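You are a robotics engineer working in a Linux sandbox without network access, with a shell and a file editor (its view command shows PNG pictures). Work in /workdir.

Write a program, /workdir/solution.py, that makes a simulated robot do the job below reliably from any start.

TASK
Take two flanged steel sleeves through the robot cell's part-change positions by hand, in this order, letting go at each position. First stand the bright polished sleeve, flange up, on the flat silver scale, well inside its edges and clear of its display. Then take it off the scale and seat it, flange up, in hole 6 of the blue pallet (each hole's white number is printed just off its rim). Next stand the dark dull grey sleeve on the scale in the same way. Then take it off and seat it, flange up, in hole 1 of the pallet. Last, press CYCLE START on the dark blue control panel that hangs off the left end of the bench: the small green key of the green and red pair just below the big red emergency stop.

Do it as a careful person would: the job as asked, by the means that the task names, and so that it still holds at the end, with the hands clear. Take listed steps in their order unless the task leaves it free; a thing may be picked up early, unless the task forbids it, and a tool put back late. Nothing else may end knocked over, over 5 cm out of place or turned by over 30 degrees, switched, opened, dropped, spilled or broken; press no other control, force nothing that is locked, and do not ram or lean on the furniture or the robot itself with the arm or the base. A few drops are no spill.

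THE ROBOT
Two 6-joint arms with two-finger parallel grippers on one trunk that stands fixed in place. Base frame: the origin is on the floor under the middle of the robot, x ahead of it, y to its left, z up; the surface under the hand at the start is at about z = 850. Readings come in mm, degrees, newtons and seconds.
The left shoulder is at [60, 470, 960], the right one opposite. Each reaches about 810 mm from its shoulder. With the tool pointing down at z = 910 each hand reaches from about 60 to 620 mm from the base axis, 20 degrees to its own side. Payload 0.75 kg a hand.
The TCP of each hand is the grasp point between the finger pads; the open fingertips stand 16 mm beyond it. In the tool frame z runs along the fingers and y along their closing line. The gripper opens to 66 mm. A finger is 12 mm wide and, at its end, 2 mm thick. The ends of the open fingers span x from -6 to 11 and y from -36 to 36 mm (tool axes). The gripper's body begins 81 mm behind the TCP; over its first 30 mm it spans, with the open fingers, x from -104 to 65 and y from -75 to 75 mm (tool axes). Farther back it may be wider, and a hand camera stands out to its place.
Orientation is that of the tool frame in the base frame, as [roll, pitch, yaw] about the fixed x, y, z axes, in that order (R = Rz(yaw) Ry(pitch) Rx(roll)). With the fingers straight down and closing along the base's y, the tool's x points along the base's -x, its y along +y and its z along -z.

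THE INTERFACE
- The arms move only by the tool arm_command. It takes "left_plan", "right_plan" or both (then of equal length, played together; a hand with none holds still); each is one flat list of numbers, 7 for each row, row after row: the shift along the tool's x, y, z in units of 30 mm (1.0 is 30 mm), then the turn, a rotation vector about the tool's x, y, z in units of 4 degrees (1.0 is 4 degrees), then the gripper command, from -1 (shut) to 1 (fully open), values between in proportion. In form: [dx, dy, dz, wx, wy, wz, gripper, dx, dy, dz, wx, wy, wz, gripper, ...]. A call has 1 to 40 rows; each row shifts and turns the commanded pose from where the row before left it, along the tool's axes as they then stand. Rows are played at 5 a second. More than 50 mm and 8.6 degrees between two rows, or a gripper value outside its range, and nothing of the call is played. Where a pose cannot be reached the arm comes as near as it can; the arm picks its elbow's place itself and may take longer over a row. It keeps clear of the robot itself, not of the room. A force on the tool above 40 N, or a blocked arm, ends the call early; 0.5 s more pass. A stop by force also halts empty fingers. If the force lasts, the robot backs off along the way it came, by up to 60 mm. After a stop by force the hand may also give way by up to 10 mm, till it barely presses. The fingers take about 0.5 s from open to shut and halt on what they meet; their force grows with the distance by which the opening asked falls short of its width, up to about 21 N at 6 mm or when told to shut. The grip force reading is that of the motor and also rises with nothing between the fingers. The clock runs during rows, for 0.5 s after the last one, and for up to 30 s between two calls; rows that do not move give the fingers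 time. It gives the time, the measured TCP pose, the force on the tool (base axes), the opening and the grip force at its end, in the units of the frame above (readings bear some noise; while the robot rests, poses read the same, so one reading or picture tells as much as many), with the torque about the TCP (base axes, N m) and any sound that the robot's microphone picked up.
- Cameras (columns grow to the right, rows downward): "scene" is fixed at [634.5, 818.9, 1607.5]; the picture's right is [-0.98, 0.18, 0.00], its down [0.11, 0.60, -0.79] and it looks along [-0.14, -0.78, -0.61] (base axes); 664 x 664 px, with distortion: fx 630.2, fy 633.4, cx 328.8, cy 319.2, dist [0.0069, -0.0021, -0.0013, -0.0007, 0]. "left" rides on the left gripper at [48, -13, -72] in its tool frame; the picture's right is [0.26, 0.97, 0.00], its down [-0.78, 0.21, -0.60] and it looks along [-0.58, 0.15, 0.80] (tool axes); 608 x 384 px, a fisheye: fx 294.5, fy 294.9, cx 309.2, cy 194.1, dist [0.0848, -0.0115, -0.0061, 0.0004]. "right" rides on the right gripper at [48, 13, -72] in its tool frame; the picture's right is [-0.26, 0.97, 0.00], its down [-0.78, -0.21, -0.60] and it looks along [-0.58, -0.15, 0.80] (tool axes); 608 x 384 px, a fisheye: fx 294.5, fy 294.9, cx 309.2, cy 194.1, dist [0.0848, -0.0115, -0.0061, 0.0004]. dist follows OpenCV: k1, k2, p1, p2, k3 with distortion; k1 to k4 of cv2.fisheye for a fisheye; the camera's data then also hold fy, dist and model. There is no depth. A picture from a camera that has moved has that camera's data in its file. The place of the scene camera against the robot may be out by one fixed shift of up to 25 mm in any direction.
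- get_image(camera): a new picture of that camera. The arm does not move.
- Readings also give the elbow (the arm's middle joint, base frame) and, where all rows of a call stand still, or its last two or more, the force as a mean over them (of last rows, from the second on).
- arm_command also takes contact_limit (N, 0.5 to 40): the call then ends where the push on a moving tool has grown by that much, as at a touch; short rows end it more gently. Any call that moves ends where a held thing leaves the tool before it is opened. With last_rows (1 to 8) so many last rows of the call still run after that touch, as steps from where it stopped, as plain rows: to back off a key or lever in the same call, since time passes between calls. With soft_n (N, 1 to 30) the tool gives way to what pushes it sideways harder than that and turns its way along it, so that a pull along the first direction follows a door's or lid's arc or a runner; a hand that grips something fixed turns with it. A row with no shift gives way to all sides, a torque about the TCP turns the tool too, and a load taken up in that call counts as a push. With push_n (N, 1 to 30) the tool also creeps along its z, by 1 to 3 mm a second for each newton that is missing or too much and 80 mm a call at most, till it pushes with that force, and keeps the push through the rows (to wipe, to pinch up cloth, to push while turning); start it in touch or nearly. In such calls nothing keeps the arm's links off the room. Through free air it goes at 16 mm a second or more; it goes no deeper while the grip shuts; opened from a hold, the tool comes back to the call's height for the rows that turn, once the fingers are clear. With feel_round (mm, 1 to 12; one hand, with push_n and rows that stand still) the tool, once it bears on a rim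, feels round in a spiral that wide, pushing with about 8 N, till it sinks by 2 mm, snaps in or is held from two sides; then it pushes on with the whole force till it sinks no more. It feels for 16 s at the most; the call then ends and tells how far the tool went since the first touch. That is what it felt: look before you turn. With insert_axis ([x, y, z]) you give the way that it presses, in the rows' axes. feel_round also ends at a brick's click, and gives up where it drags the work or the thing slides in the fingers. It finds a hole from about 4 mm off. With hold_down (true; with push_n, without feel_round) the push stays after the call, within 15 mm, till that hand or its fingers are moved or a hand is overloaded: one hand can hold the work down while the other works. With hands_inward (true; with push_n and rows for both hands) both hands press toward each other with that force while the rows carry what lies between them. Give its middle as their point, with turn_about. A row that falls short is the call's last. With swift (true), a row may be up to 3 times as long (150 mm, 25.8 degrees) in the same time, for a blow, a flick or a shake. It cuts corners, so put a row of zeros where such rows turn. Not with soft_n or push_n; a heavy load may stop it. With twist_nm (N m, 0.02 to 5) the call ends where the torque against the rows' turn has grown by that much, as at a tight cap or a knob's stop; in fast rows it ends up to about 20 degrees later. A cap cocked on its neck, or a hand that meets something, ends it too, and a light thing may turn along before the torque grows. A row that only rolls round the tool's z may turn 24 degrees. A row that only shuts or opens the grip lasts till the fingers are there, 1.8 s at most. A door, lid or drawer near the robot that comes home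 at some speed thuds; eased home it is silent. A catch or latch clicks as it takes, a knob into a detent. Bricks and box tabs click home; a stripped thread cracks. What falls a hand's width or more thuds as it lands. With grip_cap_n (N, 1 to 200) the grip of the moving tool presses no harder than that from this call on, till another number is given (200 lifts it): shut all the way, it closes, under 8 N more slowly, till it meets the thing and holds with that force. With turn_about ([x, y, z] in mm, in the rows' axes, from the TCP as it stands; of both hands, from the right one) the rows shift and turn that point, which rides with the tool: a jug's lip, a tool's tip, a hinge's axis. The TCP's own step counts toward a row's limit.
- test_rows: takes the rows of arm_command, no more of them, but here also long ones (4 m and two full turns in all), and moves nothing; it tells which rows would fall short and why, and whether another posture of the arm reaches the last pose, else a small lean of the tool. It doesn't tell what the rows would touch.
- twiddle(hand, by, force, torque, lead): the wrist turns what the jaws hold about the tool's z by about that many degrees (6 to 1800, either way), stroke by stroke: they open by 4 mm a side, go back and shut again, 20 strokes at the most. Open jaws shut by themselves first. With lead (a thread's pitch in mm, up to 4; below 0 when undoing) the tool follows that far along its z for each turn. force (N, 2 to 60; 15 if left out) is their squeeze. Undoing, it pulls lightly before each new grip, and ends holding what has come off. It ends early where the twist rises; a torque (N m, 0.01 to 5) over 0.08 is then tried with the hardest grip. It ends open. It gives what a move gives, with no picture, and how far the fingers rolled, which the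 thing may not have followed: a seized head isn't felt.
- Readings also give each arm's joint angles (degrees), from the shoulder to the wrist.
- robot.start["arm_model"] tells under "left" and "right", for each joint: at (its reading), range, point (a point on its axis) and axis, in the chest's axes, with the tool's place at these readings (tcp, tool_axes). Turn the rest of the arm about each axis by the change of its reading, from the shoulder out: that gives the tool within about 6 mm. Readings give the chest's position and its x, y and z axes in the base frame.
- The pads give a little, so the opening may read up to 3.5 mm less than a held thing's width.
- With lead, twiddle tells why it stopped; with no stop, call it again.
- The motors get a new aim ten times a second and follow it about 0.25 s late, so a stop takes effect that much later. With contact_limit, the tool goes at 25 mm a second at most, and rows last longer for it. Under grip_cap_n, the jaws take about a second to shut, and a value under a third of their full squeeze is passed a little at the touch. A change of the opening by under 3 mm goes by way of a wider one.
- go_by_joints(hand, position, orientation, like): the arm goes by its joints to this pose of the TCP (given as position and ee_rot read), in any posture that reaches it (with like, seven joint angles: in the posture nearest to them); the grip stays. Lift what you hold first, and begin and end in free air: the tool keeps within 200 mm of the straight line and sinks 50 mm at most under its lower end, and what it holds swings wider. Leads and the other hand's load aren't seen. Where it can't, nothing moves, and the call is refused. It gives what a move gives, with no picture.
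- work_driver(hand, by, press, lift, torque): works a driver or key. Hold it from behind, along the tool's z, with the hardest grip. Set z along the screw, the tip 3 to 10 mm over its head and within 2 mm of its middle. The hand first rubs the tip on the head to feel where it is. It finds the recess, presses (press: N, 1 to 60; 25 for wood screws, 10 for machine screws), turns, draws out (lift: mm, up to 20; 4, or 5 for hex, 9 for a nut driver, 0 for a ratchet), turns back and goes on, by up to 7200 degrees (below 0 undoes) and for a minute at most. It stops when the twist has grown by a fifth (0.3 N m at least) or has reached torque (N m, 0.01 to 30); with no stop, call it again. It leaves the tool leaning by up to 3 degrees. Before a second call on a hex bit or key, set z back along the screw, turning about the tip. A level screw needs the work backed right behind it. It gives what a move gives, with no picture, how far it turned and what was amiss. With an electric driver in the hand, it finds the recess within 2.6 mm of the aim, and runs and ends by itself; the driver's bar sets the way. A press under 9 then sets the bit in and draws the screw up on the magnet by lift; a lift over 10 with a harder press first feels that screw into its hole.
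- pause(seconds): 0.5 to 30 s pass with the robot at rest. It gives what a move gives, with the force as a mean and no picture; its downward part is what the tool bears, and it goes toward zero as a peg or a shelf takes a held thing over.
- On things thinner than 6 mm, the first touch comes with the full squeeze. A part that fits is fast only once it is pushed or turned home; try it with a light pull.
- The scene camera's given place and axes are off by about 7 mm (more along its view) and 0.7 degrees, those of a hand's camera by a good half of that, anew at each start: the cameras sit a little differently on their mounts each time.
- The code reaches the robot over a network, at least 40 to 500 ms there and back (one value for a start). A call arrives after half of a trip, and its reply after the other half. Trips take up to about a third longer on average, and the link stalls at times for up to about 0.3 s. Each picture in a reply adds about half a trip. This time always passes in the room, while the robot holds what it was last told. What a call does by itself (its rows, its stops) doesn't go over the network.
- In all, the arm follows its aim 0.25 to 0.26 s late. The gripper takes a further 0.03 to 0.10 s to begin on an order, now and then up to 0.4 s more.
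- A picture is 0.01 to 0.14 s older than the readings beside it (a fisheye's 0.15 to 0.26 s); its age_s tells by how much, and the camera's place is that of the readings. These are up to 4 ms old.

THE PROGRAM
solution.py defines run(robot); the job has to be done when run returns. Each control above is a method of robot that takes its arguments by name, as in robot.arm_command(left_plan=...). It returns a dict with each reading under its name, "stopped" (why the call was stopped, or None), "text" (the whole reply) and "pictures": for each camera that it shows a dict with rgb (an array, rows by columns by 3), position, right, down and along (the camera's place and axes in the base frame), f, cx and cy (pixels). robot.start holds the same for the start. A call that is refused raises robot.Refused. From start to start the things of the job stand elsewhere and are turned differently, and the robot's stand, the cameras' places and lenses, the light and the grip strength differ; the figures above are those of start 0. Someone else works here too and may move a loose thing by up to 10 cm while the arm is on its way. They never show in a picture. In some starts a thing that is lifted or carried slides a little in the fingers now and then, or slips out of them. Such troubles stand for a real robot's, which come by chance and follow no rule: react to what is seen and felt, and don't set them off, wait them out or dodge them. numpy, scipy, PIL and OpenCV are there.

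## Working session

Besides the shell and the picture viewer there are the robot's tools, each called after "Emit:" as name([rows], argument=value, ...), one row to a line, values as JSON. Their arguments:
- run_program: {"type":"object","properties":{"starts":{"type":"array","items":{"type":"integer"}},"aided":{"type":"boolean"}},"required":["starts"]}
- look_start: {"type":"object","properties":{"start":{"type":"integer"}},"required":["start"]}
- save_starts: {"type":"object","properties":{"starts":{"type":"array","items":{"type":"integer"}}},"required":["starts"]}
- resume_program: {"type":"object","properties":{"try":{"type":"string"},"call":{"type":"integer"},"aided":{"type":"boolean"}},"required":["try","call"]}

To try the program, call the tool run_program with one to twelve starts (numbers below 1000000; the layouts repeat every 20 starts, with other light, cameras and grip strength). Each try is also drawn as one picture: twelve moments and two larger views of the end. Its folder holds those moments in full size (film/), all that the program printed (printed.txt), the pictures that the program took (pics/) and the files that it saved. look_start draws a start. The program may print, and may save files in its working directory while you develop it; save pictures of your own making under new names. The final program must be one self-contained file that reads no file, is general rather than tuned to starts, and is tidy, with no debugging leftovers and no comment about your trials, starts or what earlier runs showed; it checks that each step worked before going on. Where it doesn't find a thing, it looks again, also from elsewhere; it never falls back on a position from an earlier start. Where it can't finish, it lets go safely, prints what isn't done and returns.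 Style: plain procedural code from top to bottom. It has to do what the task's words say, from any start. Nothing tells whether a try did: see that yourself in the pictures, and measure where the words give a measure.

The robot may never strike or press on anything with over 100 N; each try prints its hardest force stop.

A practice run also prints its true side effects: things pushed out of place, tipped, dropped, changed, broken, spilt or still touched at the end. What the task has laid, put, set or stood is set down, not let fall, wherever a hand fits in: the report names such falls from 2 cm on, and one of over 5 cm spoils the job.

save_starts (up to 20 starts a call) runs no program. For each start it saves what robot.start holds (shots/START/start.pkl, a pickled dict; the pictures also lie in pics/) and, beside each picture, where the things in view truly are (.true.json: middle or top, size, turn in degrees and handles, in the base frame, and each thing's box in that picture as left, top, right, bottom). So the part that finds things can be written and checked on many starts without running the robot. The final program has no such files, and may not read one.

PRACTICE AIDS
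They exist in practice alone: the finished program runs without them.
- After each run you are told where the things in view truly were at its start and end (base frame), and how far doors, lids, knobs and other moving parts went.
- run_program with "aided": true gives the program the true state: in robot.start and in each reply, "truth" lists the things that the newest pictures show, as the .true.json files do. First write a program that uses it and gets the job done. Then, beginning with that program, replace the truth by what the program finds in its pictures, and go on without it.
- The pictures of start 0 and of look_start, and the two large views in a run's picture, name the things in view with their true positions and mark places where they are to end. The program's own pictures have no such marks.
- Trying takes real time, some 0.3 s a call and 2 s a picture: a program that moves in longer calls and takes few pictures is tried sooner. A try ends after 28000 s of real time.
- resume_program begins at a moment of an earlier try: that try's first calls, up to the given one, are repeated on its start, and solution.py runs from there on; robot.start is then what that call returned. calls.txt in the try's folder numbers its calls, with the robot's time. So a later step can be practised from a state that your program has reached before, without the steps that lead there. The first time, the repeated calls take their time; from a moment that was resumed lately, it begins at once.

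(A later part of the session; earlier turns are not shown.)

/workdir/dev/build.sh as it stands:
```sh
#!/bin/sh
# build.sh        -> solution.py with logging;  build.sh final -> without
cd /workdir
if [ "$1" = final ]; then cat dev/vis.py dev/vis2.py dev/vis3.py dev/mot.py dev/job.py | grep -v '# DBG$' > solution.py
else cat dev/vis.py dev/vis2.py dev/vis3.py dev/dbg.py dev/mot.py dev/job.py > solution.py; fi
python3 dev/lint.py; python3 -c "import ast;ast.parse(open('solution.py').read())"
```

```bash
cd /workdir; sh dev/build.sh final; sed -n 1,560p solution.py
```

```text
unused wrist_now
import cv2
import numpy as np
from scipy.ndimage import map_coordinates
from scipy.spatial.transform import Rotation

UP = np.array([0.0, 0.0, 1.0])
BENCH_Z = 850.0
SIDE = {"left": 1.0, "right": -1.0}

PALLET_HALF = np.array([83.5, 119.0])
PALLET_TOP = 30.0
HOLE_RADIUS = 19.2
HOLES = {n + 1: np.array([40.0 - 80.0 * (n // 3), 78.0 - 78.0 * (n % 3), 0.0]) for n in range(6)}


def unit(v):
    return v / np.linalg.norm(v, axis=-1, keepdims=True)


def turn(degrees):
    return Rotation.from_rotvec(np.asarray(degrees, float), degrees=True).as_matrix()


def turn_of(R):
    return Rotation.from_matrix(R).as_rotvec(degrees=True)


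def heading_of(v):
    return np.degrees(np.arctan2(v[1], v[0]))


def ring(radius, count, z=0.0):
    """Points and counter-clockwise tangents of a level circle."""
    a = np.linspace(0, 2 * np.pi, count, endpoint=False)
    return (np.c_[radius * np.cos(a), radius * np.sin(a), np.full(count, z)],
            np.c_[-np.sin(a), np.cos(a), np.zeros(count)])


def segment(a, b, count, first=0.04, last=0.96):
    a, b = np.array(a, float), np.array(b, float)
    return a + np.linspace(first, last, count)[:, None] * (b - a), np.tile(unit(b - a), (count, 1))


def joined(parts):
    return tuple(np.concatenate(column) for column in zip(*parts))


def make_view(picture):
    axes = np.stack([picture["right"], picture["down"], picture["along"]], 1)
    view = dict(picture, R=Rotation.from_matrix(axes).as_matrix(), p=np.array(picture["position"], float))
    view["rgb"] = cv2.GaussianBlur(np.asarray(picture["rgb"], np.float32), (0, 0), 0.6)
    view["free"] = cv2.erode(np.ones(view["rgb"].shape[:2], np.float32), np.ones((7, 7)), borderValue=0)
    return view


def project(view, points):
    x, y, z = np.moveaxis((points - view["p"]) @ view["R"], -1, 0)
    k = view.get("dist", np.zeros(5))
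    if view.get("model") == "fisheye":
        r = np.hypot(x, y) + 1e-9
        t = np.minimum(np.arctan2(r, z), 1.6)
        s = t * np.polyval([k[3], k[2], k[1], k[0], 1], t * t) / r
        u, v = x * s, y * s
    else:
        a, b = np.clip([x, y] / np.maximum(z, 1e-3), -2, 2)
        r2 = a * a + b * b
        s = np.polyval([k[4], k[1], k[0], 1], r2)
        u = a * s + 2 * k[2] * a * b + k[3] * (r2 + 2 * a * a)
        v = b * s + 2 * k[3] * a * b + k[2] * (r2 + 2 * b * b)
    return np.stack([view["f"] * u + view["cx"], view.get("fy", view["f"]) * v + view["cy"]], -1)


def sample(image, pixels):
    at = [pixels[..., 1], pixels[..., 0]]
    if image.ndim == 2:
        return map_coordinates(image, at, order=1, mode="nearest")
    return np.stack([map_coordinates(image[..., c], at, order=1, mode="nearest") for c in range(3)], -1)


def outline(view, model, p, R):
    """Pixels of a model's edge points and the edges' normals in the picture."""
    points = model[0] @ R.T + p
    pixels = project(view, points)
    along = unit(project(view, points + 0.1 * model[1] @ R.T) - pixels + 1e-12)
    return pixels, np.c_[-along[:, 1], along[:, 0]]


def find_edges(image, pixels, normals, signs, reach):
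    """Offset and strength of the best step along each normal: rising (1), falling (-1) or either (0)."""
    steps = np.arange(-reach - 1, reach + 1.01, 0.5)
    profile = sample(image, pixels[:, None] + steps[:, None] * normals[:, None])
    change = profile[:, 4:] - profile[:, :-4]
    steps = steps[2:-2]
    if image.ndim == 2:
        change = change[..., None]
    strength = np.where(signs[:, None] == 0, np.sqrt((change ** 2).mean(2)), signs[:, None] * change.mean(2))
    best = (strength * (1 - 0.5 * (steps / reach) ** 2)).argmax(1).clip(1, len(steps) - 2)
    before, peak, after = (strength[np.arange(len(best)), best + d] for d in (-1, 0, 1))
    fine = np.clip(0.5 * (before - after) / np.minimum(before - 2 * peak + after, -1e-6), -1, 1)
    return steps[best] + 0.5 * fine, peak


def fit_edges(view, image, model, p, R, slack, reaches, contrast):
    """Moves a model (points, tangents, signs) from the pose p, R till its edges lie on the picture's.

    slack gives how far the pose may be off (3 shifts, 3 turns). Returns the pose, the share of the
    visible points that lie on an edge, and the number of visible points."""
    def posed(x):
        return p + x[:3], turn(x[3:]) @ R

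    def pixels_at(x):
        shift, axes = posed(x)
        return project(view, model[0] @ axes.T + shift)

    x, slack = np.zeros(6), np.asarray(slack, float)
    for reach in reaches:
        pixels, normals = outline(view, model, *posed(x))
        offsets, strength = find_edges(image, pixels, normals, model[2], reach)
        visible = sample(view["free"], pixels) > 0.5
        usable = visible & (strength > contrast)
        targets = pixels + offsets[:, None] * normals
        scale = max(0.3 * reach, 0.5)
        for _ in range(3):
            now = pixels_at(x)
            error = ((now - targets) * normals).sum(1)
            J = np.stack([((pixels_at(x + 0.01 * d) - now) * normals).sum(1) / 0.01 for d in np.eye(6)], 1)
            weight = usable / (1 + (error / scale) ** 2) / (2 * scale) ** 2
            x = x - np.linalg.solve(J.T * weight @ J + np.diag(slack ** -2), J.T * weight @ error + x / slack ** 2)
    on_edge = usable & (np.abs(error) < 0.9)
    return dict(p=posed(x)[0], R=posed(x)[1], share=on_edge.sum() / max(visible.sum(), 1), seen=visible.sum())


def top_view(view, image, centre, half, step):
    """The picture as it lies on the level plane through centre: x runs down the rows, y along them."""
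    span = np.arange(-half, half + 0.01, step)
    grid = np.stack(np.broadcast_arrays(span[:, None], span[None], 0.0), -1) + centre
    u, v = np.moveaxis(project(view, grid).astype(np.float32), -1, 0)
    return cv2.remap(image, u, v, cv2.INTER_LINEAR), cv2.remap(view["free"], u, v, cv2.INTER_NEAREST), grid


def camera_mount(hand):
    """Nominal place and axes of a hand's camera in its tool frame."""
    s = SIDE[hand]
    along, right = unit(np.array([-0.5768, 0.1528 * s, 0.8025])), np.array([0.256 * s, 0.9667, 0.0])
    down = unit(np.cross(along, right))
    return np.array([48.1, -12.6 * s, -71.6]), np.stack([np.cross(down, along), down, along], 1)


def finger_corners(side, opening):
    """A finger's outline in the tool frame: back, the two corners of the tip, inner edge."""
    corners = np.array([[16.3, 48.0, -20.0], [9.1, 32.5, 15.75], [-0.76, 32.3, 15.35], [-20.3, 37.5, -40.0]])
    return (corners - [0, 33 - opening / 2, 0]) * [1, side, 1]


def calibrate_camera(hand, picture):
    """Where the camera truly sits on the hand, from the outline of the open fingers."""
    view = make_view(picture)
    view["p"], view["R"] = camera_mount(hand)
    parts = []
    for side in (1, -1):
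        c = finger_corners(side, 66)
        for part in (segment(c[0], c[1], 14), segment(c[1], c[2], 6, 0.2, 0.8), segment(c[2], c[3], 16)):
            parts.append(part + (np.full(len(part[0]), side),))
    model = joined(parts)
    light = np.minimum(view["rgb"].max(2), 130)
    pixels, normals = outline(view, model, np.zeros(3), np.eye(3))
    shifts = np.mgrid[-10:11:2, -10:11:2, -12:13:3].reshape(3, -1).T
    pixels = project(view, model[0] + shifts[:, None])
    outward = 4 * normals * model[2][:, None]
    score = np.clip(sample(light, pixels + outward) - sample(light, pixels - outward), -30, 30).sum(1)
    fit = fit_edges(view, light, model, shifts[score.argmax()], np.eye(3), [6, 6, 6, 0.4, 0.4, 0.4], (8, 5, 3, 2, 2), 8)
    return fit["R"].T @ (view["p"] - fit["p"]), fit["R"].T @ view["R"], fit["share"]


def hide(view, points, margin=9):
    hull = cv2.convexHull(project(view, points).clip(-3000, 3000).astype(np.int32))
    cv2.fillConvexPoly(view["free"], hull, 0)
    cv2.polylines(view["free"], [hull], True, 0, margin)


def hand_view(hand, picture, mount, opening, twist=np.eye(3), shift=0.0):
    view = make_view(picture)
    p, R = camera_mount(hand)
    view["tool_R"] = view["R"] @ R.T
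    view["tool_p"] = view["p"] - view["tool_R"] @ p + shift
    view["tool_R"] = twist @ view["tool_R"]
    view["p"], view["R"] = view["tool_p"] + view["tool_R"] @ mount[0], view["tool_R"] @ mount[1]
    for side in (1, -1):
        c = finger_corners(side, opening)
        root = np.array([c[0], c[3], c[3] + [-10, 0, -35], c[0] + [0, 30 * side, -55], c[0] + [3, 30 * side, -8]])
        for part in (c, root):
            hide(view, part @ view["tool_R"].T + view["tool_p"])
    return view


def blueness(view):
    return view["rgb"][..., 2] - view["rgb"][..., 0]


def fit_pallet(view, p, R, slack=(15, 15, 15, 4, 4, 4), reaches=(10, 7, 4, 3, 2, 2)):
    parts = [(ring(HOLE_RADIUS, 36)[0] + hole, ring(HOLE_RADIUS, 36)[1], np.ones(36)) for hole in HOLES.values()]
    corners = np.c_[PALLET_HALF * [[1, -1], [1, 1], [-1, 1], [-1, -1]], np.zeros(4)]
    for a, b in zip(corners, np.roll(corners, -1, 0)):
        if np.cross(b - a, UP) @ ((view["p"] - p) @ R - a) < 0:
            parts.append(segment(a, b, 30) + (-np.ones(30),))
    points, tangents, signs = joined(parts)
    return fit_edges(view, blueness(view), (points, tangents, signs), p, R, slack, reaches, 10)


FLANGE_RADIUS, FLANGE_THICKNESS = 29.0, 12.0
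BODY_RADIUS, SLEEVE_HEIGHT = 17.5, 62.0
# Circular edges of a flange: radius, depth, step in brightness going outward, and the part of the
# circle that shows it (-1 is the far side, 1 the side that faces the camera).
FLANGE_EDGES = ((28.0, 0.0, 0, -1.0, -0.5), (28.0, 0.0, 0, 0.5, 1.0), (29.0, 1.0, 0, 0.5, 1.0),
                (29.0, 12.1, 0, 0.6, 1.0), (19.9, 0.0, 1, -1.0, -0.3), (19.9, 0.0, 1, 0.6, 1.0),
                (17.05, 0.0, -1, 0.4, 1.0), (17.05, 0.0, -1, -1.0, -0.6), (10.9, 0.0, 1, 0.3, 1.0),
                (10.9, 0.0, 0, -1.0, -0.3))


def flange_model(view, p, R):
    """The edges of a sleeve's flange that show from this view."""
    toward = (view["p"] - p) @ R
    level = np.hypot(*toward[:2])
    parts = []
    for radius, depth, sign, first, last in FLANGE_EDGES:
        if depth == 0 or level > 1.5 * FLANGE_RADIUS:
            points, tangents = ring(radius, int(3.2 * radius), -depth)
            facing = points[:, :2] @ toward[:2] / (radius * level)
            keep = (facing >= first) & (facing <= last)
            parts.append((points[keep], tangents[keep], np.full(keep.sum(), sign)))
    if level > 0.5 * toward[2] > FLANGE_RADIUS / 4 and level > 1.5 * FLANGE_RADIUS:
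        for side in (1, -1):
            angle = np.arctan2(toward[1], toward[0]) + side * np.arccos(FLANGE_RADIUS / level)
            rim = FLANGE_RADIUS * np.array([np.cos(angle), np.sin(angle), 0])
            parts.append(segment(rim - 2 * UP, rim - 9 * UP, 6) + (np.zeros(6),))
    return joined(parts)


def edge_maps(view, blur):
    """How strongly the picture rises along each of 16 directions, spread by blur pixels."""
    grey = np.log(view["rgb"].mean(2) + 20)
    gx, gy = (cv2.Sobel(grey, cv2.CV_32F, *order, scale=0.125) for order in ((1, 0), (0, 1)))
    norm = (gx * gx + gy * gy + 0.02 ** 2) ** 1.5
    kernel = cv2.getStructuringElement(cv2.MORPH_ELLIPSE, (2 * blur + 1,) * 2)
    rises = [np.maximum(gx * np.cos(a) + gy * np.sin(a), 0) ** 3 / norm for a in np.arange(16) * np.pi / 8]
    return np.stack([cv2.blur(cv2.dilate(rise.astype(np.float32), kernel), (3, 3)) for rise in rises])


def fit_flange(view, p, R, spread=5.0, lean=3.0):
    """Pose of a sleeve's top face that lies within about spread mm and lean degrees of the given one."""
    pixels_per_mm = view["f"] / np.linalg.norm(p - view["p"])
    model = flange_model(view, p, R)
    normals = outline(view, model, p, R)[1]
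    sight = unit(p - view["p"])
    across = unit(np.cross(view["R"][:, 1], sight))
    step = max(2.5 / pixels_per_mm, spread / 7)
    span = np.arange(-np.ceil(spread / step), np.ceil(spread / step) + 1) * step
    grid = np.stack(np.meshgrid(span, span, np.linspace(-spread, spread, 5)), -1).reshape(-1, 3)
    shifts = grid @ np.stack([across, np.cross(sight, across), sight])
    height, width = view["free"].shape
    column, row = np.moveaxis(project(view, model[0] @ R.T + p + shifts[:, None]).round().astype(int), -1, 0)
    row, column = row.clip(0, height - 1), column.clip(0, width - 1)
    maps = edge_maps(view, 1)
    direction = np.round(np.arctan2(normals[:, 1], normals[:, 0]) * 8 / np.pi).astype(int)
    rising, falling = maps[direction % 16, row, column], maps[(direction + 8) % 16, row, column]
    score = np.where(model[2] == 0, np.maximum(rising, falling), np.where(model[2] > 0, rising, falling))
    score = (score * view["free"][row, column]).sum(1)
    fits = []
    slack = (8, 8, 8, lean, lean, 0.01)
    for _ in range(4):
        shift = shifts[score.argmax()]
        score[np.linalg.norm((shifts - shift) / step, axis=1) < 1.8] = -1
        fits.append(fit_edges(view, view["rgb"], model, p + shift, R, slack, (4, 3, 2, 2), 3))
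    best = max(fits, key=lambda f: f["share"])
    model = flange_model(view, best["p"], best["R"])
    fits = [fit_edges(view, view["rgb"], model, best["p"], turn(nod * lean * across) @ best["R"], slack, (3, 2, 2), 3)
            for nod in (0, -0.8, 0.8)]
    return max(fits, key=lambda f: f["share"])


def peaks(score, count, apart):
    found = []
    score = score.copy()
    for _ in range(count):
        row, column = np.unravel_index(score.argmax(), score.shape)
        found.append((score[row, column], row, column))
        cv2.circle(score, (int(column), int(row)), apart, -1e9, -1)
    return found


def flange_candidates(view, centre, half, count):
    """Places on the level through centre that look like rings of a flange's size."""
    image, free, grid = top_view(view, view["rgb"], centre, half + 32, 1.0)
    image = np.log(cv2.GaussianBlur(image, (0, 0), 0.8) + 15)
    gx, gy = (cv2.Sobel(image, cv2.CV_32F, *order, scale=0.125) for order in ((0, 1), (1, 0)))
    norm = ((gx * gx + gy * gy).mean(2) + 0.015 ** 2) / np.maximum(free, 1e-6)
    even, odd = (gx * gx - gy * gy).mean(2) / norm, (2 * gx * gy).mean(2) / norm
    x, y = np.mgrid[-32:33, -32:33]
    radius, angle = np.hypot(x, y), np.arctan2(y, x)
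    score = 0
    for r, width in ((28.3, 1.2), (18.3, 1.8), (10.3, 1.2)):
        band = np.exp(-0.5 * ((radius - r) / width) ** 2)
        band /= 3 * band.sum()
        score = score + cv2.filter2D(even, -1, band * np.cos(2 * angle)) + cv2.filter2D(odd, -1, band * np.sin(2 * angle))
    return [(value, grid[row + 32, column + 32]) for value, row, column in peaks(score[32:-32, 32:-32], count, 25)]


def find_flanges(view, centre, half, heights, count):
    """The upright sleeves whose top lies within half of centre, at about one of the heights above it."""
    candidates = [c for z in heights for c in flange_candidates(view, centre + z * UP, half, count)]
    found = []
    for rings, p in sorted(candidates, key=lambda c: -c[0]):
        if rings > 0.42 and all(np.linalg.norm(p - other["p"]) > 45 for other in found):
            fit = dict(fit_flange(view, p, np.eye(3), 8), rings=rings)
            if fit["seen"] > 100 and fit["share"] + rings > 1.15:
                found.append(fit)
    return found


def flange_brightness(view, fit):
    points = np.vstack([ring(r, 24)[0] for r in (13.5, 22.5, 25.5)]) @ fit["R"].T + fit["p"]
    pixels = project(view, points)
    return float(np.median(sample(view["rgb"], pixels).mean(1)[sample(view["free"], pixels) > 0.5]))


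def best_placing(evidence, draw_template, half, step, angles):
    """Cell and turn at which a template, drawn over points x, y, matches the evidence best."""
    span = np.arange(-half, half + 0.01, step)
    x, y = np.meshgrid(span, span, indexing="ij")
    best = (-np.inf,)
    for angle in angles:
        c, s = np.cos(np.radians(angle)), np.sin(np.radians(angle))
        template = draw_template(c * x + s * y, c * y - s * x).astype(np.float32)
        score = cv2.filter2D(evidence, -1, template / np.abs(template).sum(), borderType=cv2.BORDER_CONSTANT)
        best = max(best, peaks(score, 1, 1)[0] + (angle,))
    return best


def pallet_template(x, y):
    outside = np.maximum(np.abs(x) - PALLET_HALF[0], np.abs(y) - PALLET_HALF[1])
    in_hole = np.min([np.hypot(x - h[0], y - h[1]) for h in HOLES.values()], 0) < HOLE_RADIUS
    return np.where(in_hole, -2.0, np.where(outside < 0, 1.0, np.where(outside < 25, -1.0, 0.0)))


def find_pallet(view, centre, half):
    """Pose of the middle of the pallet's top, turned so that the holes bear the numbers in HOLES."""
    rgb = view["rgb"]
    blue = np.clip(((rgb[..., 2] - rgb[..., 0]) / (rgb[..., 2] + rgb[..., 0] + 60) - 0.2) * 10, -1, 1)
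    image, free, grid = top_view(view, blue, centre, half + 130, 4.0)
    _, row, column, angle = best_placing(image * free, pallet_template, 180, 4.0, range(-90, 90, 6))
    start = grid[row, column]
    fits = [fit_pallet(view, start + [dx, dy, 0], turn(angle * UP)) for dx, dy in ((0, 0), (9, 0), (-9, 0), (0, 9), (0, -9))]
    fit = max(fits, key=lambda f: f["share"])
    fit = fit_pallet(view, fit["p"], fit["R"], reaches=(4, 3, 2, 2))
    if numeral_whiteness(view, fit["p"], fit["R"] @ turn(180 * UP)) > numeral_whiteness(view, fit["p"], fit["R"]):
        fit["R"] = fit["R"] @ turn(180 * UP)
    return fit


NUMERAL_OFFSET = np.array([-28.0, 26.0, 0.0])


def numeral_whiteness(view, p, R):
    patch = np.mgrid[-7:8, -5:6, 0:1].reshape(3, -1).T
    shares = []
    for hole in HOLES.values():
        pixels = project(view, (hole + NUMERAL_OFFSET + patch) @ R.T + p)
        if sample(view["free"], pixels).min() > 0.5:
            shares.append(sample(view["rgb"][..., 0], pixels).std())
    return np.median(shares) if shares else 0.0


SCALE_HALF = np.array([108.0, 83.2])
SCALE_TOP, SCALE_CORNER = 18.0, 16.0
DISPLAY_CENTRE = np.array([-88.0, 0.0, 0.0])


def warmth(view):
    rgb = view["rgb"]
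    return (rgb[..., 0] - rgb[..., 2]) / (rgb[..., 0] + rgb[..., 2] + 60)


def scale_template(x, y):
    outside = np.hypot(np.maximum(np.abs(x) - SCALE_HALF[0] + 20, 0), np.maximum(np.abs(y) - SCALE_HALF[1] + 20, 0)) - 20
    return np.where(outside < -30, 0.5, np.where(outside < 0, 1.0, np.where(outside < 24, -1.0, 0.0)))


def scale_model():
    corners = np.c_[SCALE_HALF * [[1, -1], [1, 1], [-1, 1], [-1, -1]], np.zeros(4)]
    parts = []
    for a, b in zip(corners, np.roll(corners, -1, 0)):
        along = SCALE_CORNER * unit(b - a)
        parts.append(segment(a + along, b - along, 45, 0, 1))
        points, tangents = ring(SCALE_CORNER, 28)
        keep = (points[:, :2] * a[:2] > 1).all(1)
        parts.append((points[keep] + a - SCALE_CORNER * np.sign(a), tangents[keep]))
    points, tangents = joined(parts)
    return points, tangents, np.zeros(len(points))


def fit_scale(view, p, R):
    pixels_per_mm = view["f"] / max(np.linalg.norm(p - view["p"]), 150)
    reaches = [max(2.0, mm * pixels_per_mm) for mm in (7, 5, 3, 2, 1)]
    return fit_edges(view, view["rgb"], scale_model(), p, R, (15, 15, 3, 1.5, 1.5, 4), reaches, 6)


def display_greenness(view, p, R):
    patch = np.mgrid[-9:10:2, -26:27:2, 0:1].reshape(3, -1).T + DISPLAY_CENTRE
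    greenness = []
    for points in (patch, patch + [30, 0, 0]):
        pixels = project(view, points @ R.T + p)
        if sample(view["free"], pixels).mean() < 0.7:
            return 0.0
        r, g, b = sample(view["rgb"], pixels).T
        greenness.append(np.median((2 * g - r - b) / (2 * g + r + b + 40)))
    return greenness[0] - greenness[1]


def find_scale(view, centre, half):
    """Pose of the middle of the scale's top, with x pointing away from its display."""
    image, free, grid = top_view(view, warmth(view), centre, half + 135, 3.0)
    wood = np.percentile(image[free > 0.5], 85) if free.any() else 0.0
    grey = np.clip(np.minimum(wood - 0.09 - image, image + 0.17) * 25, -1, 1).astype(np.float32)
    match, row, column, angle = best_placing(grey * free, scale_template, 171, 3.0, range(-90, 90, 4))
    fit = fit_scale(view, grid[row, column], turn(angle * UP))
    fit["match"] = match
    fit["display"] = display_greenness(view, fit["p"], fit["R"]) - display_greenness(view, fit["p"], fit["R"] @ turn(180 * UP))
    if fit["display"] < 0:
        fit["display"], fit["R"] = -fit["display"], fit["R"] @ turn(180 * UP)
    return fit


# The panel's frame lies on the face of the start key: x into the panel, y to the left, z up.
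KEY_RADIUS, STOP_KEY = 9.0, np.array([0.0, -28.0, 0.0])
COLLAR_RADIUS, COLLAR = 31.5, np.array([2.0, -19.0, 74.0])


def upright_ring(centre, radius, count):
    points, tangents = ring(radius, count)
    return points[:, [2, 0, 1]] + centre, tangents[:, [2, 0, 1]], np.zeros(count)


def fit_key(view, p, R, close=False):
    parts = [upright_ring(np.zeros(3), KEY_RADIUS, 40), upright_ring(STOP_KEY, KEY_RADIUS, 40)]
    if not close:
        parts.append(upright_ring(COLLAR, COLLAR_RADIUS, 60))
    slack = (10, 8, 8, 4, 3, 2) if close else (15, 10, 10, 4, 4, 15)
    return fit_edges(view, view["rgb"], joined(parts), p, R, slack, (5, 4, 3, 2, 2), 12)


def colour_spots(mask):
    count, _, stats, centres = cv2.connectedComponentsWithStats(mask.astype(np.uint8))
    return [(centres[i], np.sqrt(stats[i, 4] / np.pi)) for i in range(1, count) if stats[i, 4] > 25]


def sight_line(view, pixel):
    """Direction in which a hand camera sees a pixel."""
    offset = (pixel - [view["cx"], view["cy"]]) / [view["f"], view["fy"]]
    angle = radius = np.linalg.norm(offset) + 1e-9
    for _ in range(8):
        angle = radius / np.polyval([*view["dist"][::-1], 1], angle * angle)
    return view["R"] @ np.append(np.sin(angle) * offset / radius, np.cos(angle))


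def key_pairs(view):
    """Poses of all green keys that have a red key of the same size close to their right."""
    r, g, b = np.moveaxis(view["rgb"], -1, 0)
    pairs = []
    for green, green_size in colour_spots((g > 1.25 * r + 6) & (g > 1.1 * b + 6)):
        for red, red_size in colour_spots((r > 1.4 * g + 8) & (r > 1.4 * b + 8)):
            if 0.6 < green_size / red_size < 1.5 and 2.0 < np.linalg.norm(green - red) / red_size < 4.2:
                a, c = sight_line(view, green), sight_line(view, red)
                right = unit(np.cross(a, UP))
                if unit(c - a) @ right > 0.85:
                    distance = np.linalg.norm(STOP_KEY) / np.linalg.norm(c - a)
                    pairs.append((view["p"] + distance * a, turn(np.degrees(np.arctan2(a[1], a[0])) * UP)))
    return pairs


def find_key(view):
    """Pose of the green key of the pair that lies below the emergency stop's yellow collar, or None."""
    r, g, b = np.moveaxis(view["rgb"], -1, 0)
    yellow = (np.minimum(r, g) > 1.35 * b + 12) & (r < 1.4 * g) & (g < 1.3 * r)
    fits = []
    for p, R in key_pairs(view):
        for nearer, heading in ((1.0, 0), (0.97, 15), (0.97, -15), (0.87, 30), (0.87, -30)):
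            fit = fit_key(view, view["p"] + nearer * (p - view["p"]), turn(heading * UP) @ R)
            pixels = project(view, upright_ring(COLLAR, COLLAR_RADIUS - 4, 60)[0] @ fit["R"].T + fit["p"])
            if sample(yellow.astype(np.float32), pixels).mean() > 0.3:
                fits.append(fit)
    return max(fits, key=lambda f: f["share"], default=None)


# A whole sleeve as its radius at depths below the flange's top, and its circular edges as radius and depth.
PROFILE = ((0.0, 12.0, 12.1, 17.0, 22.0, SLEEVE_HEIGHT), (FLANGE_RADIUS, FLANGE_RADIUS, 20.0, 20.0, BODY_RADIUS, BODY_RADIUS))
SLEEVE_EDGES = ((28.8, 0.3), (28.8, 11.8), (20.0, 12.1), (17.3, 61.7), (19.9, 0.0), (10.9, 0.0), (10.9, 62.0))


def sleeve_model(view, p, R, spacing=2.0):
    """The edges and the outline of a sleeve in any pose that show from this view."""
    toward = (view["p"] - p) @ R
    parts = [ring(radius, int(6.3 * radius / spacing), -depth) for radius, depth in SLEEVE_EDGES]
    for radius, first, last in ((FLANGE_RADIUS, 1.0, 11.0), (BODY_RADIUS, 23.0, 60.0)):
        for side in (1, -1):
            angle = np.arctan2(toward[1], toward[0]) + side * np.arccos(min(radius / np.hypot(*toward[:2]), 1.0))
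            rim = radius * np.array([np.cos(angle), np.sin(angle), 0])
            parts.append(segment(rim - first * UP, rim - last * UP, int(1.5 * (last - first) / spacing)))
    points, tangents = joined(parts)
    rays = points[:, None] + unit(toward - points)[:, None] * np.geomspace(2, 70, 14)[:, None]
    hidden = (np.hypot(rays[..., 0], rays[..., 1]) < np.interp(-rays[..., 2], *PROFILE, left=0, right=0) - 0.3).any(1)
    return points[~hidden], tangents[~hidden], np.zeros((~hidden).sum())


def fit_sleeve(view, p, R, slack=(6, 6, 4, 5, 5, 8)):
    """Pose of the top face of a sleeve that may lean or lie, starting from one that is a little off."""
    pixels_per_mm = view["f"] / np.linalg.norm(p - view["p"])
    for reaches in ((4, 3, 2), (1.5, 1, 1)):
        fit = fit_edges(view, view["rgb"], sleeve_model(view, p, R), p, R, slack, [max(2, mm * pixels_per_mm) for mm in reaches], 5)
        p, R = fit["p"], fit["R"]
    return fit


def grain_maps(view, blur):
    """Which way the picture's edges run, as cosine and sine of the doubled angle, and where the view is free."""
    image = np.log(view["rgb"] + 20)
    gx, gy = (cv2.Sobel(image, cv2.CV_32F, *order, scale=0.125) for order in ((1, 0), (0, 1)))
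    weight = view["free"] / ((gx * gx + gy * gy).mean(2) + 0.015 ** 2)
    maps = np.stack([(gx * gx - gy * gy).mean(2) * weight, (2 * gx * gy).mean(2) * weight, view["free"]], -1)
    return np.pad(cv2.GaussianBlur(maps, (0, 0), blur), ((1, 1), (1, 1), (0, 0)))


def likeness(view, maps, tops, R, spacing):
    """For a sleeve at each of the tops, how well the picture follows its sides, its rims and the streaks of light on its body."""
    p = tops.mean(0)
    points, tangents, _ = sleeve_model(view, p, R, spacing)
    sides = np.abs(tangents[:, 2]) > 0.5
    rims = [turn((heading_of((view["p"] - p) @ R) + angle) * UP) @ [BODY_RADIUS, 0, 0] for angle in (-45, -15, 15, 45)]
    streaks = joined([segment(rim - 28 * UP, rim - 58 * UP, 5) for rim in rims])
    scores = []
    for model in ((points[sides], tangents[sides]), (points[~sides], tangents[~sides]), streaks):
        x, y = outline(view, model, p, R)[1].T
        column, row = np.moveaxis(project(view, model[0] @ R.T + tops[:, None]).round().astype(int) + 1, -1, 0)
        even, odd, free = np.moveaxis(maps[row.clip(0, len(maps) - 1), column.clip(0, maps.shape[1] - 1)], -1, 0)
        scores.append((even * (x * x - y * y) + odd * 2 * x * y).sum(1) / np.maximum(free.sum(1), 0.7 * len(x) + 1))
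    return np.array(scores)


def find_sleeve(view, guesses):
    """What is most like a sleeve near the guesses (places close together, and axes for them), or None if none is in view."""
    guesses = [(tops, R) for tops, R in guesses if sample(view["free"], project(view, tops)).mean() > 0.3]
    if not guesses:
        return None
    distance = np.median([np.linalg.norm(tops[0] - view["p"]) for tops, _ in guesses])
    coarse, fine = grain_maps(view, 1.2 * view["f"] / distance), grain_maps(view, 0.5)
    candidates = []
    for tops, R in guesses:
        parts = likeness(view, coarse, tops, R, 5.0)
        score = parts.min(0) + parts[1] + 0.3 * parts[0]
        candidates.append((score.max(), tops[score.argmax()], R))
    fits = [fit_sleeve(view, p, R) for _, p, R in sorted(candidates, key=lambda candidate: -candidate[0])[:25]]
```

```bash
cd /workdir; sed -n 560,1060p solution.py
```

```text
    fits = [fit_sleeve(view, p, R) for _, p, R in sorted(candidates, key=lambda candidate: -candidate[0])[:25]]
    for fit in fits:
        fit["match"] = fit["share"] + likeness(view, fine, fit["p"][None], fit["R"], 2.0).min()
    best = max(fits, key=lambda fit: fit["match"] * min(fit["seen"], 150))
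    return best


WRIST_TO_TCP = 200.0
# Distances from shoulder to wrist. On an arm that is nearly straight, the joints' friction reads as a
# large force on the tool, and the more so under load.
STRAIGHT_ARM, ARM_LIMIT, EASY_REACH, LOADED_LIMIT, LOADED_REACH = 606.0, 590.0, 575.0, 552.0, 522.0
GRASP_POINT = np.array([3.0, 0.0, 2.0])
LEVEL = np.array([1.0, 1.0, 0.0])


class Unfinished(Exception):
    pass


def tool_axes(heading, tilt):
    """The fingers lean from straight down by tilt toward heading, and close on a level line."""
    return turn([0, 0, heading]) @ turn([0, -tilt, 0]) @ np.diag([-1.0, 1.0, -1.0])


def righting(axis):
    """The smallest turn that makes axis point up."""
    normal = np.cross(axis, UP)
    return turn(np.degrees(np.arctan2(np.linalg.norm(normal), axis[2])) * unit(normal + 1e-12))


def take_readings(arm, reply):
    hand = arm["hand"]
    arm["p"] = np.array(reply[hand + "_position"], float) + arm["shift"]
    arm["R"] = arm["twist"] @ Rotation.from_euler("xyz", reply[hand + "_ee_rot"], degrees=True).as_matrix()
    arm["opening"], arm["joints"] = reply[hand + "_grip_width"], reply[hand + "_joint angles"]
    arm["force"] = np.array(reply[hand + "_wrist_force"], float)
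    arm["clicked"] = any(line.startswith("heard") and "click" in line for line in reply["text"].splitlines())


def make_arm(robot, hand):
    """twist and shift turn the motors' readings into the pose that the camera shows; aim is the commanded pose."""
    start = robot.start
    arm = dict(robot=robot, hand=hand, twist=np.eye(3), shift=np.zeros(3), grip=1.0, held=None, parked=True,
               shoulder=np.add(start["arm_model"][hand]["point"][1], start["chest position"]))
    take_readings(arm, start)
    arm["aim_p"], arm["aim_R"] = arm["p"], arm["R"]
    arm["mount"] = calibrate_camera(hand, start["pictures"][hand])
    return arm


def wrist_of(arm, p, motor_R):
    return p - WRIST_TO_TCP * motor_R[:, 2] - arm["shoulder"]


def within_reach(arm, p, motor_R):
    """The nearest place to p, at its height, that leaves the elbow a little bent."""
    wrist = wrist_of(arm, p, motor_R)
    excess = np.hypot(*wrist[:2]) - np.sqrt(max(ARM_LIMIT ** 2 - wrist[2] ** 2, 1.0))
    return p - max(excess, 0.0) * unit(wrist * LEVEL)


def facing(arm, p, R):
    """R turned about the vertical so that the wrist need not bend sideways to hold it at p."""
    outward = unit((p - arm["shoulder"]) * LEVEL)
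    sideways = arm["twist"] @ np.cross(UP, outward)
    R = turn((heading_of(sideways) - heading_of(R[:, 1])) * UP) @ R
    lean, off = R[:, 2] @ outward, R[:, 2] @ sideways
    return turn(-np.degrees(off * lean / (lean ** 2 + 0.03)) * UP) @ R


def leaning(arm, p, tilt):
    return facing(arm, p, tool_axes(0, tilt))


def tilt_to_reach(arm, p, reach=EASY_REACH):
    """How far the fingers have to lean outward for the tool to get to p."""
    tilts = np.arange(0.0, 76.0)
    wrist = wrist_of(arm, p, np.zeros((3, 3)))
    outward = unit(wrist * LEVEL)
    fingers = np.outer(np.sin(np.radians(tilts)), outward) - np.outer(np.cos(np.radians(tilts)), UP)
    reached = np.linalg.norm(wrist - WRIST_TO_TCP * fingers @ arm["twist"], axis=1) < reach
    return tilts[reached.argmax()] if reached.any() else np.inf


def halted(arm, reason):
    """After a stop, the commanded pose is where the tool has got to."""
    if reason:
        arm["aim_p"], arm["aim_R"] = arm["p"], arm["twist"].T @ arm["R"]
    return reason


def go_by_joints(arm, p, motor_R):
    """Commands a pose by way of the joints, which also passes where the wrist is straight. Tells what stopped it."""
    like = [*arm["joints"][:4], 0.0, arm["joints"][5], 0.0]
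    angles = Rotation.from_matrix(motor_R).as_euler("xyz", degrees=True)
    try:
        reply = arm["robot"].go_by_joints(hand=arm["hand"], position=(p - arm["shift"]).tolist(),
                                          orientation=angles.tolist(), like=like)
    except arm["robot"].Refused as reason:
        return halted(arm, f"refused: {reason}")
    take_readings(arm, reply)
    arm["aim_p"], arm["aim_R"] = p, motor_R
    return halted(arm, reply["stopped"])


def rows_to(arm, goal_p, goal_R, speed):
    """Rows that ease the commanded pose to a goal, at most speed mm a row, and the place where they end."""
    rows, p, R = [], arm["aim_p"], arm["aim_R"]
    way, swing = goal_p - p, turn_of(R.T @ goal_R)
    count = int(np.ceil(1.3 * max(np.linalg.norm(way) / speed, np.linalg.norm(swing) / min(5, speed / 3), 0.1)))
    for t in np.linspace(0, 1, count + 1)[1:]:
        t -= 0.6 * np.sin(2 * np.pi * t) / (2 * np.pi)
        next_R = arm["aim_R"] @ turn(t * swing)
        next_p = within_reach(arm, arm["aim_p"] + t * way, next_R)
        rows.append([*(R.T @ (next_p - p) / 30), *(turn_of(R.T @ next_R) / 4), arm["grip"]])
        p, R = next_p, next_R
    return rows, p


def steer(arm, poses, speed, still=1):
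    """Leads the commanded pose through the poses. Tells what stopped it, if anything."""
    for goal_p, goal_R in poses:
        rows, end = rows_to(arm, goal_p, goal_R, speed)
        rows += [[0, 0, 0, 0, 0, 0, arm["grip"]]] * still
        for first in range(0, len(rows), 40):
            plan = [float(value) for row in rows[first:first + 40] for value in row]
            reply = arm["robot"].arm_command(**{arm["hand"] + "_plan": plan})
            take_readings(arm, reply)
            fell_short = "out of reach" in reply["text"]
            stopped = halted(arm, reply["stopped"]) or fell_short and go_by_joints(arm, end, goal_R)
            if stopped:
                return stopped
            if fell_short:
                break
        arm["aim_p"], arm["aim_R"] = end, goal_R
    return None


def travel(arm, poses, speed=25.0):
    """A move through free air; the aim lies above the poses by as much as the arm sags."""
    arm["parked"] = False
    return steer(arm, [(p + 9 * UP, arm["twist"].T @ R) for p, R in poses], speed)


def turned_aim(arm, swing):
    return arm["twist"].T @ turn(swing) @ arm["twist"] @ arm["aim_R"]


def nudge(arm, shift, swing=(0, 0, 0), speed=6.0):
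    return steer(arm, [(arm["aim_p"] + shift, turned_aim(arm, swing))], speed)


def turn_to(arm, R):
    return turn_of(R @ arm["R"].T)


def wrist_now(arm):
    return wrist_of(arm, arm["p"], arm["twist"].T @ arm["R"])


def settle(arm, p, R, level=0.8, height=1.5, angle=0.8, tries=8):
    """Corrects the aim till the readings are at the pose, coming from above, since a shoulder that has to rise again
    sticks. Tells whether they got there."""
    for attempt in range(tries + 1):
        shift, swing = p - arm["p"], turn_to(arm, R)
        if np.hypot(*shift[:2]) < level and abs(shift[2]) < height and np.linalg.norm(swing) < angle:
            return True
        if attempt == tries or nudge(arm, shift + min(8.0, 0.2 * np.linalg.norm(shift)) * UP, swing):
            return False


def go_over(arm, p, R):
    """Takes the empty hand to a pose, crossing the bench high enough to pass over what stands on it."""
    height = max(p[2], BENCH_Z + 150)
    rise = [(arm["p"] * LEVEL + height * UP, arm["R"])] if arm["p"][2] < height - 20 else []
    if np.linalg.norm((p - arm["p"]) * LEVEL) < 60:
        return travel(arm, [(p, R)])
    return travel(arm, rise + [(p * LEVEL + height * UP, R), (p, R)])


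def swing_to(arm, p, R):
    """Takes the empty hand through free air to a pose for which the wrist has to bend the other way."""
    arm["parked"] = False
    return go_by_joints(arm, p + 9 * UP, arm["twist"].T @ R)


def park(arm):
    if not arm["parked"]:
        move = go_over if arm["R"][2, 2] < -0.3 else swing_to
        move(arm, arm["shoulder"] + [240, 0, 190], tool_axes(0, 0))
        arm["parked"] = True


def set_grip(arm, value):
    arm["grip"] = value
    return steer(arm, [(arm["aim_p"], arm["aim_R"])], 6.0, still=2)


def look(arm):
    hand = arm["hand"]
    picture = arm["robot"].get_image(camera=hand)["pictures"][hand]
    return hand_view(hand, picture, arm["mount"], arm["opening"], arm["twist"], arm["shift"])


def hover(arm, p, distance, tilt=10.0):
    """Takes the hand to where its camera sees p between the fingers, about distance mm beyond them."""
    for tilt in np.arange(tilt, 60, 5):
        R = leaning(arm, p, tilt)
        place = p - R @ [-0.15 * distance, 0, distance]
        if tilt_to_reach(arm, place) <= tilt:
            break
    go_over(arm, place, R)


def look_at(arm, p, distance, tilt=10.0):
    hover(arm, p, distance, tilt)
    return look(arm)


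def correct_twist(arm, view, correction, fits):
    """Turns the arm's idea of its tool, and with it the view and what was found in it."""
    arm["twist"], arm["R"] = correction @ arm["twist"], correction @ arm["R"]
    view["tool_R"] = correction @ view["tool_R"]
    for pose in [view] + fits:
        pose["p"], pose["R"] = view["tool_p"] + correction @ (pose["p"] - view["tool_p"]), correction @ pose["R"]


def correct_shift(arm, view, shift):
    for pose, keys in ((arm, ("shift", "p", "aim_p", "shoulder")), (view, ("p", "tool_p"))):
        for key in keys:
            pose[key] = pose[key] + shift


SEATS = {"polished": 6, "dull": 1}
WORK_CENTRE = np.array([420.0, 0.0, BENCH_Z])
SEARCH_SPOTS = ((130, 120), (130, -30), (-40, 120), (-40, -60), (-40, -230))
PAN_CENTRE, PAN_ROOM, PAN_LIMIT = np.array([18.0, 0.0, 0.0]), np.array([24.0, 27.0]), np.array([39.0, 42.0])
# Flat spots between the pallet's holes, where a sleeve can rest while it changes hands.
RESTS = [np.array([x, y, 0.0]) for x in (-40, 0, 40) for y in (-39, 0, 39) if x == 0 or y != 0]
# Behind the scale, the fixture and its posts take up the bench as far to the left as this.
FIXTURE_LEFT = -65.0
HOLE_DEPTH, CLEARANCE = 22.0, 18.0
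# How far the fingers lean at least, and at most when seating, when standing on the scale and when reaching out.
LEAST_TILT, SEATING_TILT, STANDING_TILT, MOST_TILT = 15.0, 32.0, 40.0, 60.0
# Farther out than this the shoulder hardly raises a sleeve, so it is first slid nearer.
LIFTING_RANGE = 620.0


def scene_view(cell):
    view = make_view(cell["robot"].get_image(camera="scene")["pictures"]["scene"])
    view["p"] = view["p"] + cell["scene_shift"]
    return view


def levelled(fit):
    return dict(p=fit["p"], R=righting(fit["R"][:, 2]) @ fit["R"])


def well_seen(fit, share, count):
    return fit is not None and fit["share"] > share and fit["share"] * fit["seen"] > count


def clearest(fits):
    return max(fits, key=lambda fit: fit["share"] * fit["seen"])


def level_grid(half, step):
    return np.mgrid[-half:half + 1:step, -half:half + 1:step, 0:1].reshape(3, -1).T


def upright(fit):
    return fit["R"][2, 2] > np.cos(np.radians(7))


def bench_height(cell):
    return cell["pallet"]["p"][2] - PALLET_TOP


def use(cell, hand):
    """The arm that is to work next; the other one gets out of its way."""
    for arm in cell["arms"].values():
        if arm["hand"] != hand:
            park(arm)
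    return cell["arms"][hand]


def look_for_pallet(arm, guess):
    for offset in ((0, 0, 0), (0, 90, 0), (0, -90, 0), (100, 0, 0), (-80, 0, 0)):
        view = look_at(arm, guess + offset, 190)
        fit = find_pallet(view, guess + offset, 120)
        if well_seen(fit, 0.56, 110) and fit["R"][2, 2] > 0.98:
            return view, fit
    raise Unfinished("the pallet was not found")


def survey_pallet(cell, overview):
    """Finds the pallet and brings the scene camera and both hands into one frame by it."""
    from_scene = find_pallet(overview, WORK_CENTRE + PALLET_TOP * UP, 250)
    pallet = levelled(from_scene) if well_seen(from_scene, 0.55, 120) else None
    for hand in ("right", "left"):
        arm = use(cell, hand)
        view, fit = look_for_pallet(arm, WORK_CENTRE + PALLET_TOP * UP if pallet is None else pallet["p"])
        if pallet is None or np.linalg.norm(turn_of(pallet["R"] @ fit["R"].T)) > 10:
            pallet = levelled(fit)
        correct_twist(arm, view, pallet["R"] @ fit["R"].T, [fit])
        if hand == "right":
            pallet["p"] = fit["p"]
            cell["pallet"] = pallet
            if well_seen(from_scene, 0.55, 120):
                cell["scene_shift"] = cell["scene_shift"] + fit["p"] - from_scene["p"]
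            survey_scale(cell, overview)
        else:
            correct_shift(arm, view, pallet["p"] - fit["p"])


def survey_scale(cell, overview):
    arm = use(cell, "right")
    level = WORK_CENTRE * LEVEL + [-50, -150, bench_height(cell) + SCALE_TOP]
    places = [cell["scale"]["p"] if "scale" in cell else find_scale(overview, level, 130)["p"]]
    for place in places + [level + [x, y, 0] for x, y in ((0, 0), (0, -150), (0, 150), (80, -50))]:
        for _ in range(2):
            nearer = place + 55 * unit((arm["shoulder"] - place) * LEVEL)
            fit = find_scale(look_at(arm, nearer, 250, 0.0), place, 130)
            if not (well_seen(fit, 0.7, 55) and fit["match"] > 0.45):
                break
            if fit["display"] > 0.012:
                cell["scale"] = levelled(fit)
                return
            place = fit["p"]
    raise Unfinished("the scale was not found")


def sleeves_in(cell, view, centre, half, count):
    """The upright sleeves that a view shows, each with its brightness against that of the bench."""
    centre = centre * LEVEL + (bench_height(cell) + SLEEVE_HEIGHT) * UP
    image, free, _ = top_view(view, view["rgb"], centre - SLEEVE_HEIGHT * UP, 250, 5.0)
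    wood = image[(free > 0.5) & (image[..., 0] > 1.25 * image[..., 2])]
    found = [fit for fit in find_flanges(view, centre, half, (2, 15, 28), count) if upright(fit)]
    for fit in found:
        fit["shine"] = np.log(flange_brightness(view, fit) / (np.median(wood.mean(1)) if len(wood) else 128.0))
    return found


def arm_for(cell, place):
    return use(cell, "left" if place[1] > -130 else "right")


def standing_sleeves(cell, overview):
    """Up to two sleeves that stand flange up, the brighter one first."""
    from_scene = sleeves_in(cell, overview, WORK_CENTRE, 330, 4)
    places = [fit["p"] for fit in from_scene] + list(cell["sleeves"].values())
    places += [WORK_CENTRE + [x, y, SLEEVE_HEIGHT] for x, y in SEARCH_SPOTS]
    found = []
    for place in places:
        if len(found) < 2 and all(np.linalg.norm(place - fit["p"]) > 45 for fit in found):
            for fit in sleeves_in(cell, look_at(arm_for(cell, place), place, 160), place, 130, 3):
                if all(np.linalg.norm(fit["p"] - other["p"]) > 45 for other in found):
                    found.append(fit)
    found = sorted(found, key=lambda fit: -fit["rings"])[:2]
    twins = [[other for other in from_scene if np.linalg.norm(other["p"] - fit["p"]) < 45] for fit in found]
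    shines = [fit["shine"] + (twin[0]["shine"] if all(twins) else 0.0) for fit, twin in zip(found, twins)]
    return [found[i]["p"] for i in np.argsort(shines)[::-1]]


def name_sleeves(cell, tops):
    """The brighter sleeve is the polished one, unless a sleeve is still where it was last known to be."""
    def stayed(names):
        return sum(np.linalg.norm(top - cell["sleeves"][name]) < 25 for name, top in zip(names, tops) if name in cell["sleeves"])

    return dict(zip(max(("polished", "dull"), ("dull", "polished"), key=stayed), tops))


def seat_of(cell, hole):
    """Where the top of a sleeve is when it sits in this hole."""
    return cell["pallet"]["p"] + cell["pallet"]["R"] @ HOLES[hole] + (SLEEVE_HEIGHT - HOLE_DEPTH) * UP


def place_of(cell, top):
    """Where a sleeve with this top stands: a hole's number, "scale", "pallet" or "bench"."""
    for hole in HOLES:
        off = top - seat_of(cell, hole)
        if np.hypot(*off[:2]) < 10 and abs(off[2]) < 7:
            return hole
    for place, centre, half in (("scale", PAN_CENTRE, PAN_LIMIT), ("pallet", 0.0, PALLET_HALF)):
        off = (top - cell[place]["p"]) @ cell[place]["R"] - centre
        if (np.abs(off[:2]) < half).all() and abs(off[2] - SLEEVE_HEIGHT) < 9:
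            return place
    return "bench"


def others(cell, name):
    return [top for key, top in cell["sleeves"].items() if key != name]


def grasp_pose(top, R, axis=UP):
    return top - FLANGE_THICKNESS / 2 * axis - R @ GRASP_POINT


def spots_at(cell, name, place):
    """Where the top of a sleeve may come to be at a place, each with the cost of choosing it."""
    if place in HOLES:
        return [(seat_of(cell, place), 0.0)]
    if place == "scale":
        offsets = level_grid(1, 1) * [*PAN_ROOM, 0]
        spots = [(PAN_CENTRE + offset, 0.15 * np.linalg.norm(offset)) for offset in offsets]
    else:
        spots = [(rest, 0.5 * (56 - min(np.linalg.norm(rest - hole) for hole in HOLES.values()))) for rest in RESTS]
    spots = [(cell[place]["p"] + cell[place]["R"] @ spot + SLEEVE_HEIGHT * UP, cost) for spot, cost in spots]
    return [spot for spot in spots if all(np.linalg.norm(spot[0] - other) > 85 for other in others(cell, name))]


def strain(cell, arm, start, end, place):
    """How awkward it is for an arm to take a sleeve from start to end, and the tilt of its fingers for that."""
    height = cell["pallet"]["p"][2] + CLEARANCE + SLEEVE_HEIGHT - FLANGE_THICKNESS / 2
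    least, easy = (max(tilt_to_reach(arm, top * LEVEL + height * UP, reach) for top in (start, end))
                   for reach in (LOADED_LIMIT, LOADED_REACH))
    if place == "pallet" and tilt_to_reach(arm, start, ARM_LIMIT - 2) <= MOST_TILT:
        least = min(least, MOST_TILT)
    limit = SEATING_TILT if place in HOLES else STANDING_TILT
    tilt = max(LEAST_TILT, least, min(easy, limit))
    if tilt > (MOST_TILT if place == "pallet" else limit):
        return np.inf, tilt
    over_fixture = arm["hand"] == "right" and tilt > 30 and place_of(cell, start) == "bench"
    cost = 15 + max(tilt, 30) + 8 * np.clip(easy - tilt, 0, 12) + 250 * over_fixture
    return cost + 40 * cell["mishaps"].count((arm["hand"], place)), tilt


def easiest_way(cell, name, start, goals, may_rest, known):
    """Cost and first move (hand, tilt, spot, place) of the easiest way to take a sleeve from start through the goals."""
    key = (*start, len(goals), may_rest)
    if goals and key not in known:
        plans = [(np.inf, None)]
        for place, onward in ((goals[0], goals[1:]), ("pallet", goals))[:1 + may_rest]:
            for spot, cost in spots_at(cell, name, place):
                cost += easiest_way(cell, name, spot, onward, place != "pallet", known)[0]
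                for hand, arm in cell["arms"].items():
                    awkward, tilt = strain(cell, arm, start, spot, place)
                    plans.append((cost + awkward, (hand, tilt, spot, place)))
        known[key] = min(plans, key=lambda plan: plan[0])
    return known.get(key, (0.0, None))


def plan_move(cell, name, goals):
    """Hand, tilt, spot and place of the next move of a sleeve."""
    move = easiest_way(cell, name, cell["sleeves"][name], goals, True, {})[1]
    if move is None:
        raise Unfinished(f"the {name} sleeve is out of reach")
    return move


def hide_sleeve(view, p, R):
    for radius, depths in ((FLANGE_RADIUS, (0, FLANGE_THICKNESS)), (BODY_RADIUS, (0, SLEEVE_HEIGHT))):
        hide(view, np.vstack([ring(radius + 0.5, 24, -depth)[0] for depth in depths]) @ R.T + p, 5)


def align(cell, arm, view, place, fits=(), spread=8):
    """Corrects the arm's idea of its pose, and the fits with it, by the scale or pallet. Tells whether that was seen."""
    thing = cell["scale" if place == "scale" else "pallet"]
    starts = thing["p"] + level_grid(spread, 8)
    if place == "scale":
        tries = [fit_scale(view, start, thing["R"]) for start in starts]
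    else:
        tries = [fit_pallet(view, start, thing["R"], (8, 8, 5, 2, 2, 2), (14, 10, 7, 4, 3, 2, 2)) for start in starts]
    fit = clearest(tries)
    if not well_seen(fit, 0.6, 17):
        return False
    if place != "scale":
        correct_twist(arm, view, righting(fit["R"][:, 2]), [fit, *fits])
        correct_twist(arm, view, thing["R"] @ fit["R"].T, [fit, *fits])
    correct_shift(arm, view, thing["p"] - fit["p"])
    for other in fits:
        other["p"] = other["p"] + thing["p"] - fit["p"]
    return True


def sight_sleeve(cell, arm, name, spread):
    """Looks at a standing sleeve, which also shows the arm where up is. Tells whether it is about where it was."""
    view = look(arm)
    top = cell["sleeves"][name]
    fit = fit_flange(view, top, np.eye(3), spread)
    if not (well_seen(fit, 0.48, 60) and upright(fit)):
        return False
    correct_twist(arm, view, righting(fit["R"][:, 2]), [fit])
    place = place_of(cell, top)
    if place != "bench" and spread > 6:
        for other in others(cell, name) + [fit["p"]]:
            hide_sleeve(view, other, np.eye(3))
        align(cell, arm, view, place, [fit])
    cell["sleeves"][name] = fit["p"]
    return True


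def holding(arm):
    return abs(arm["opening"] - 2 * FLANGE_RADIUS + 1.5) < 3.5


def held_pose(arm, view):
    return view["tool_p"] + view["tool_R"] @ arm["held"][0], view["tool_R"] @ arm["held"][1]


def sight_held(arm, view):
```

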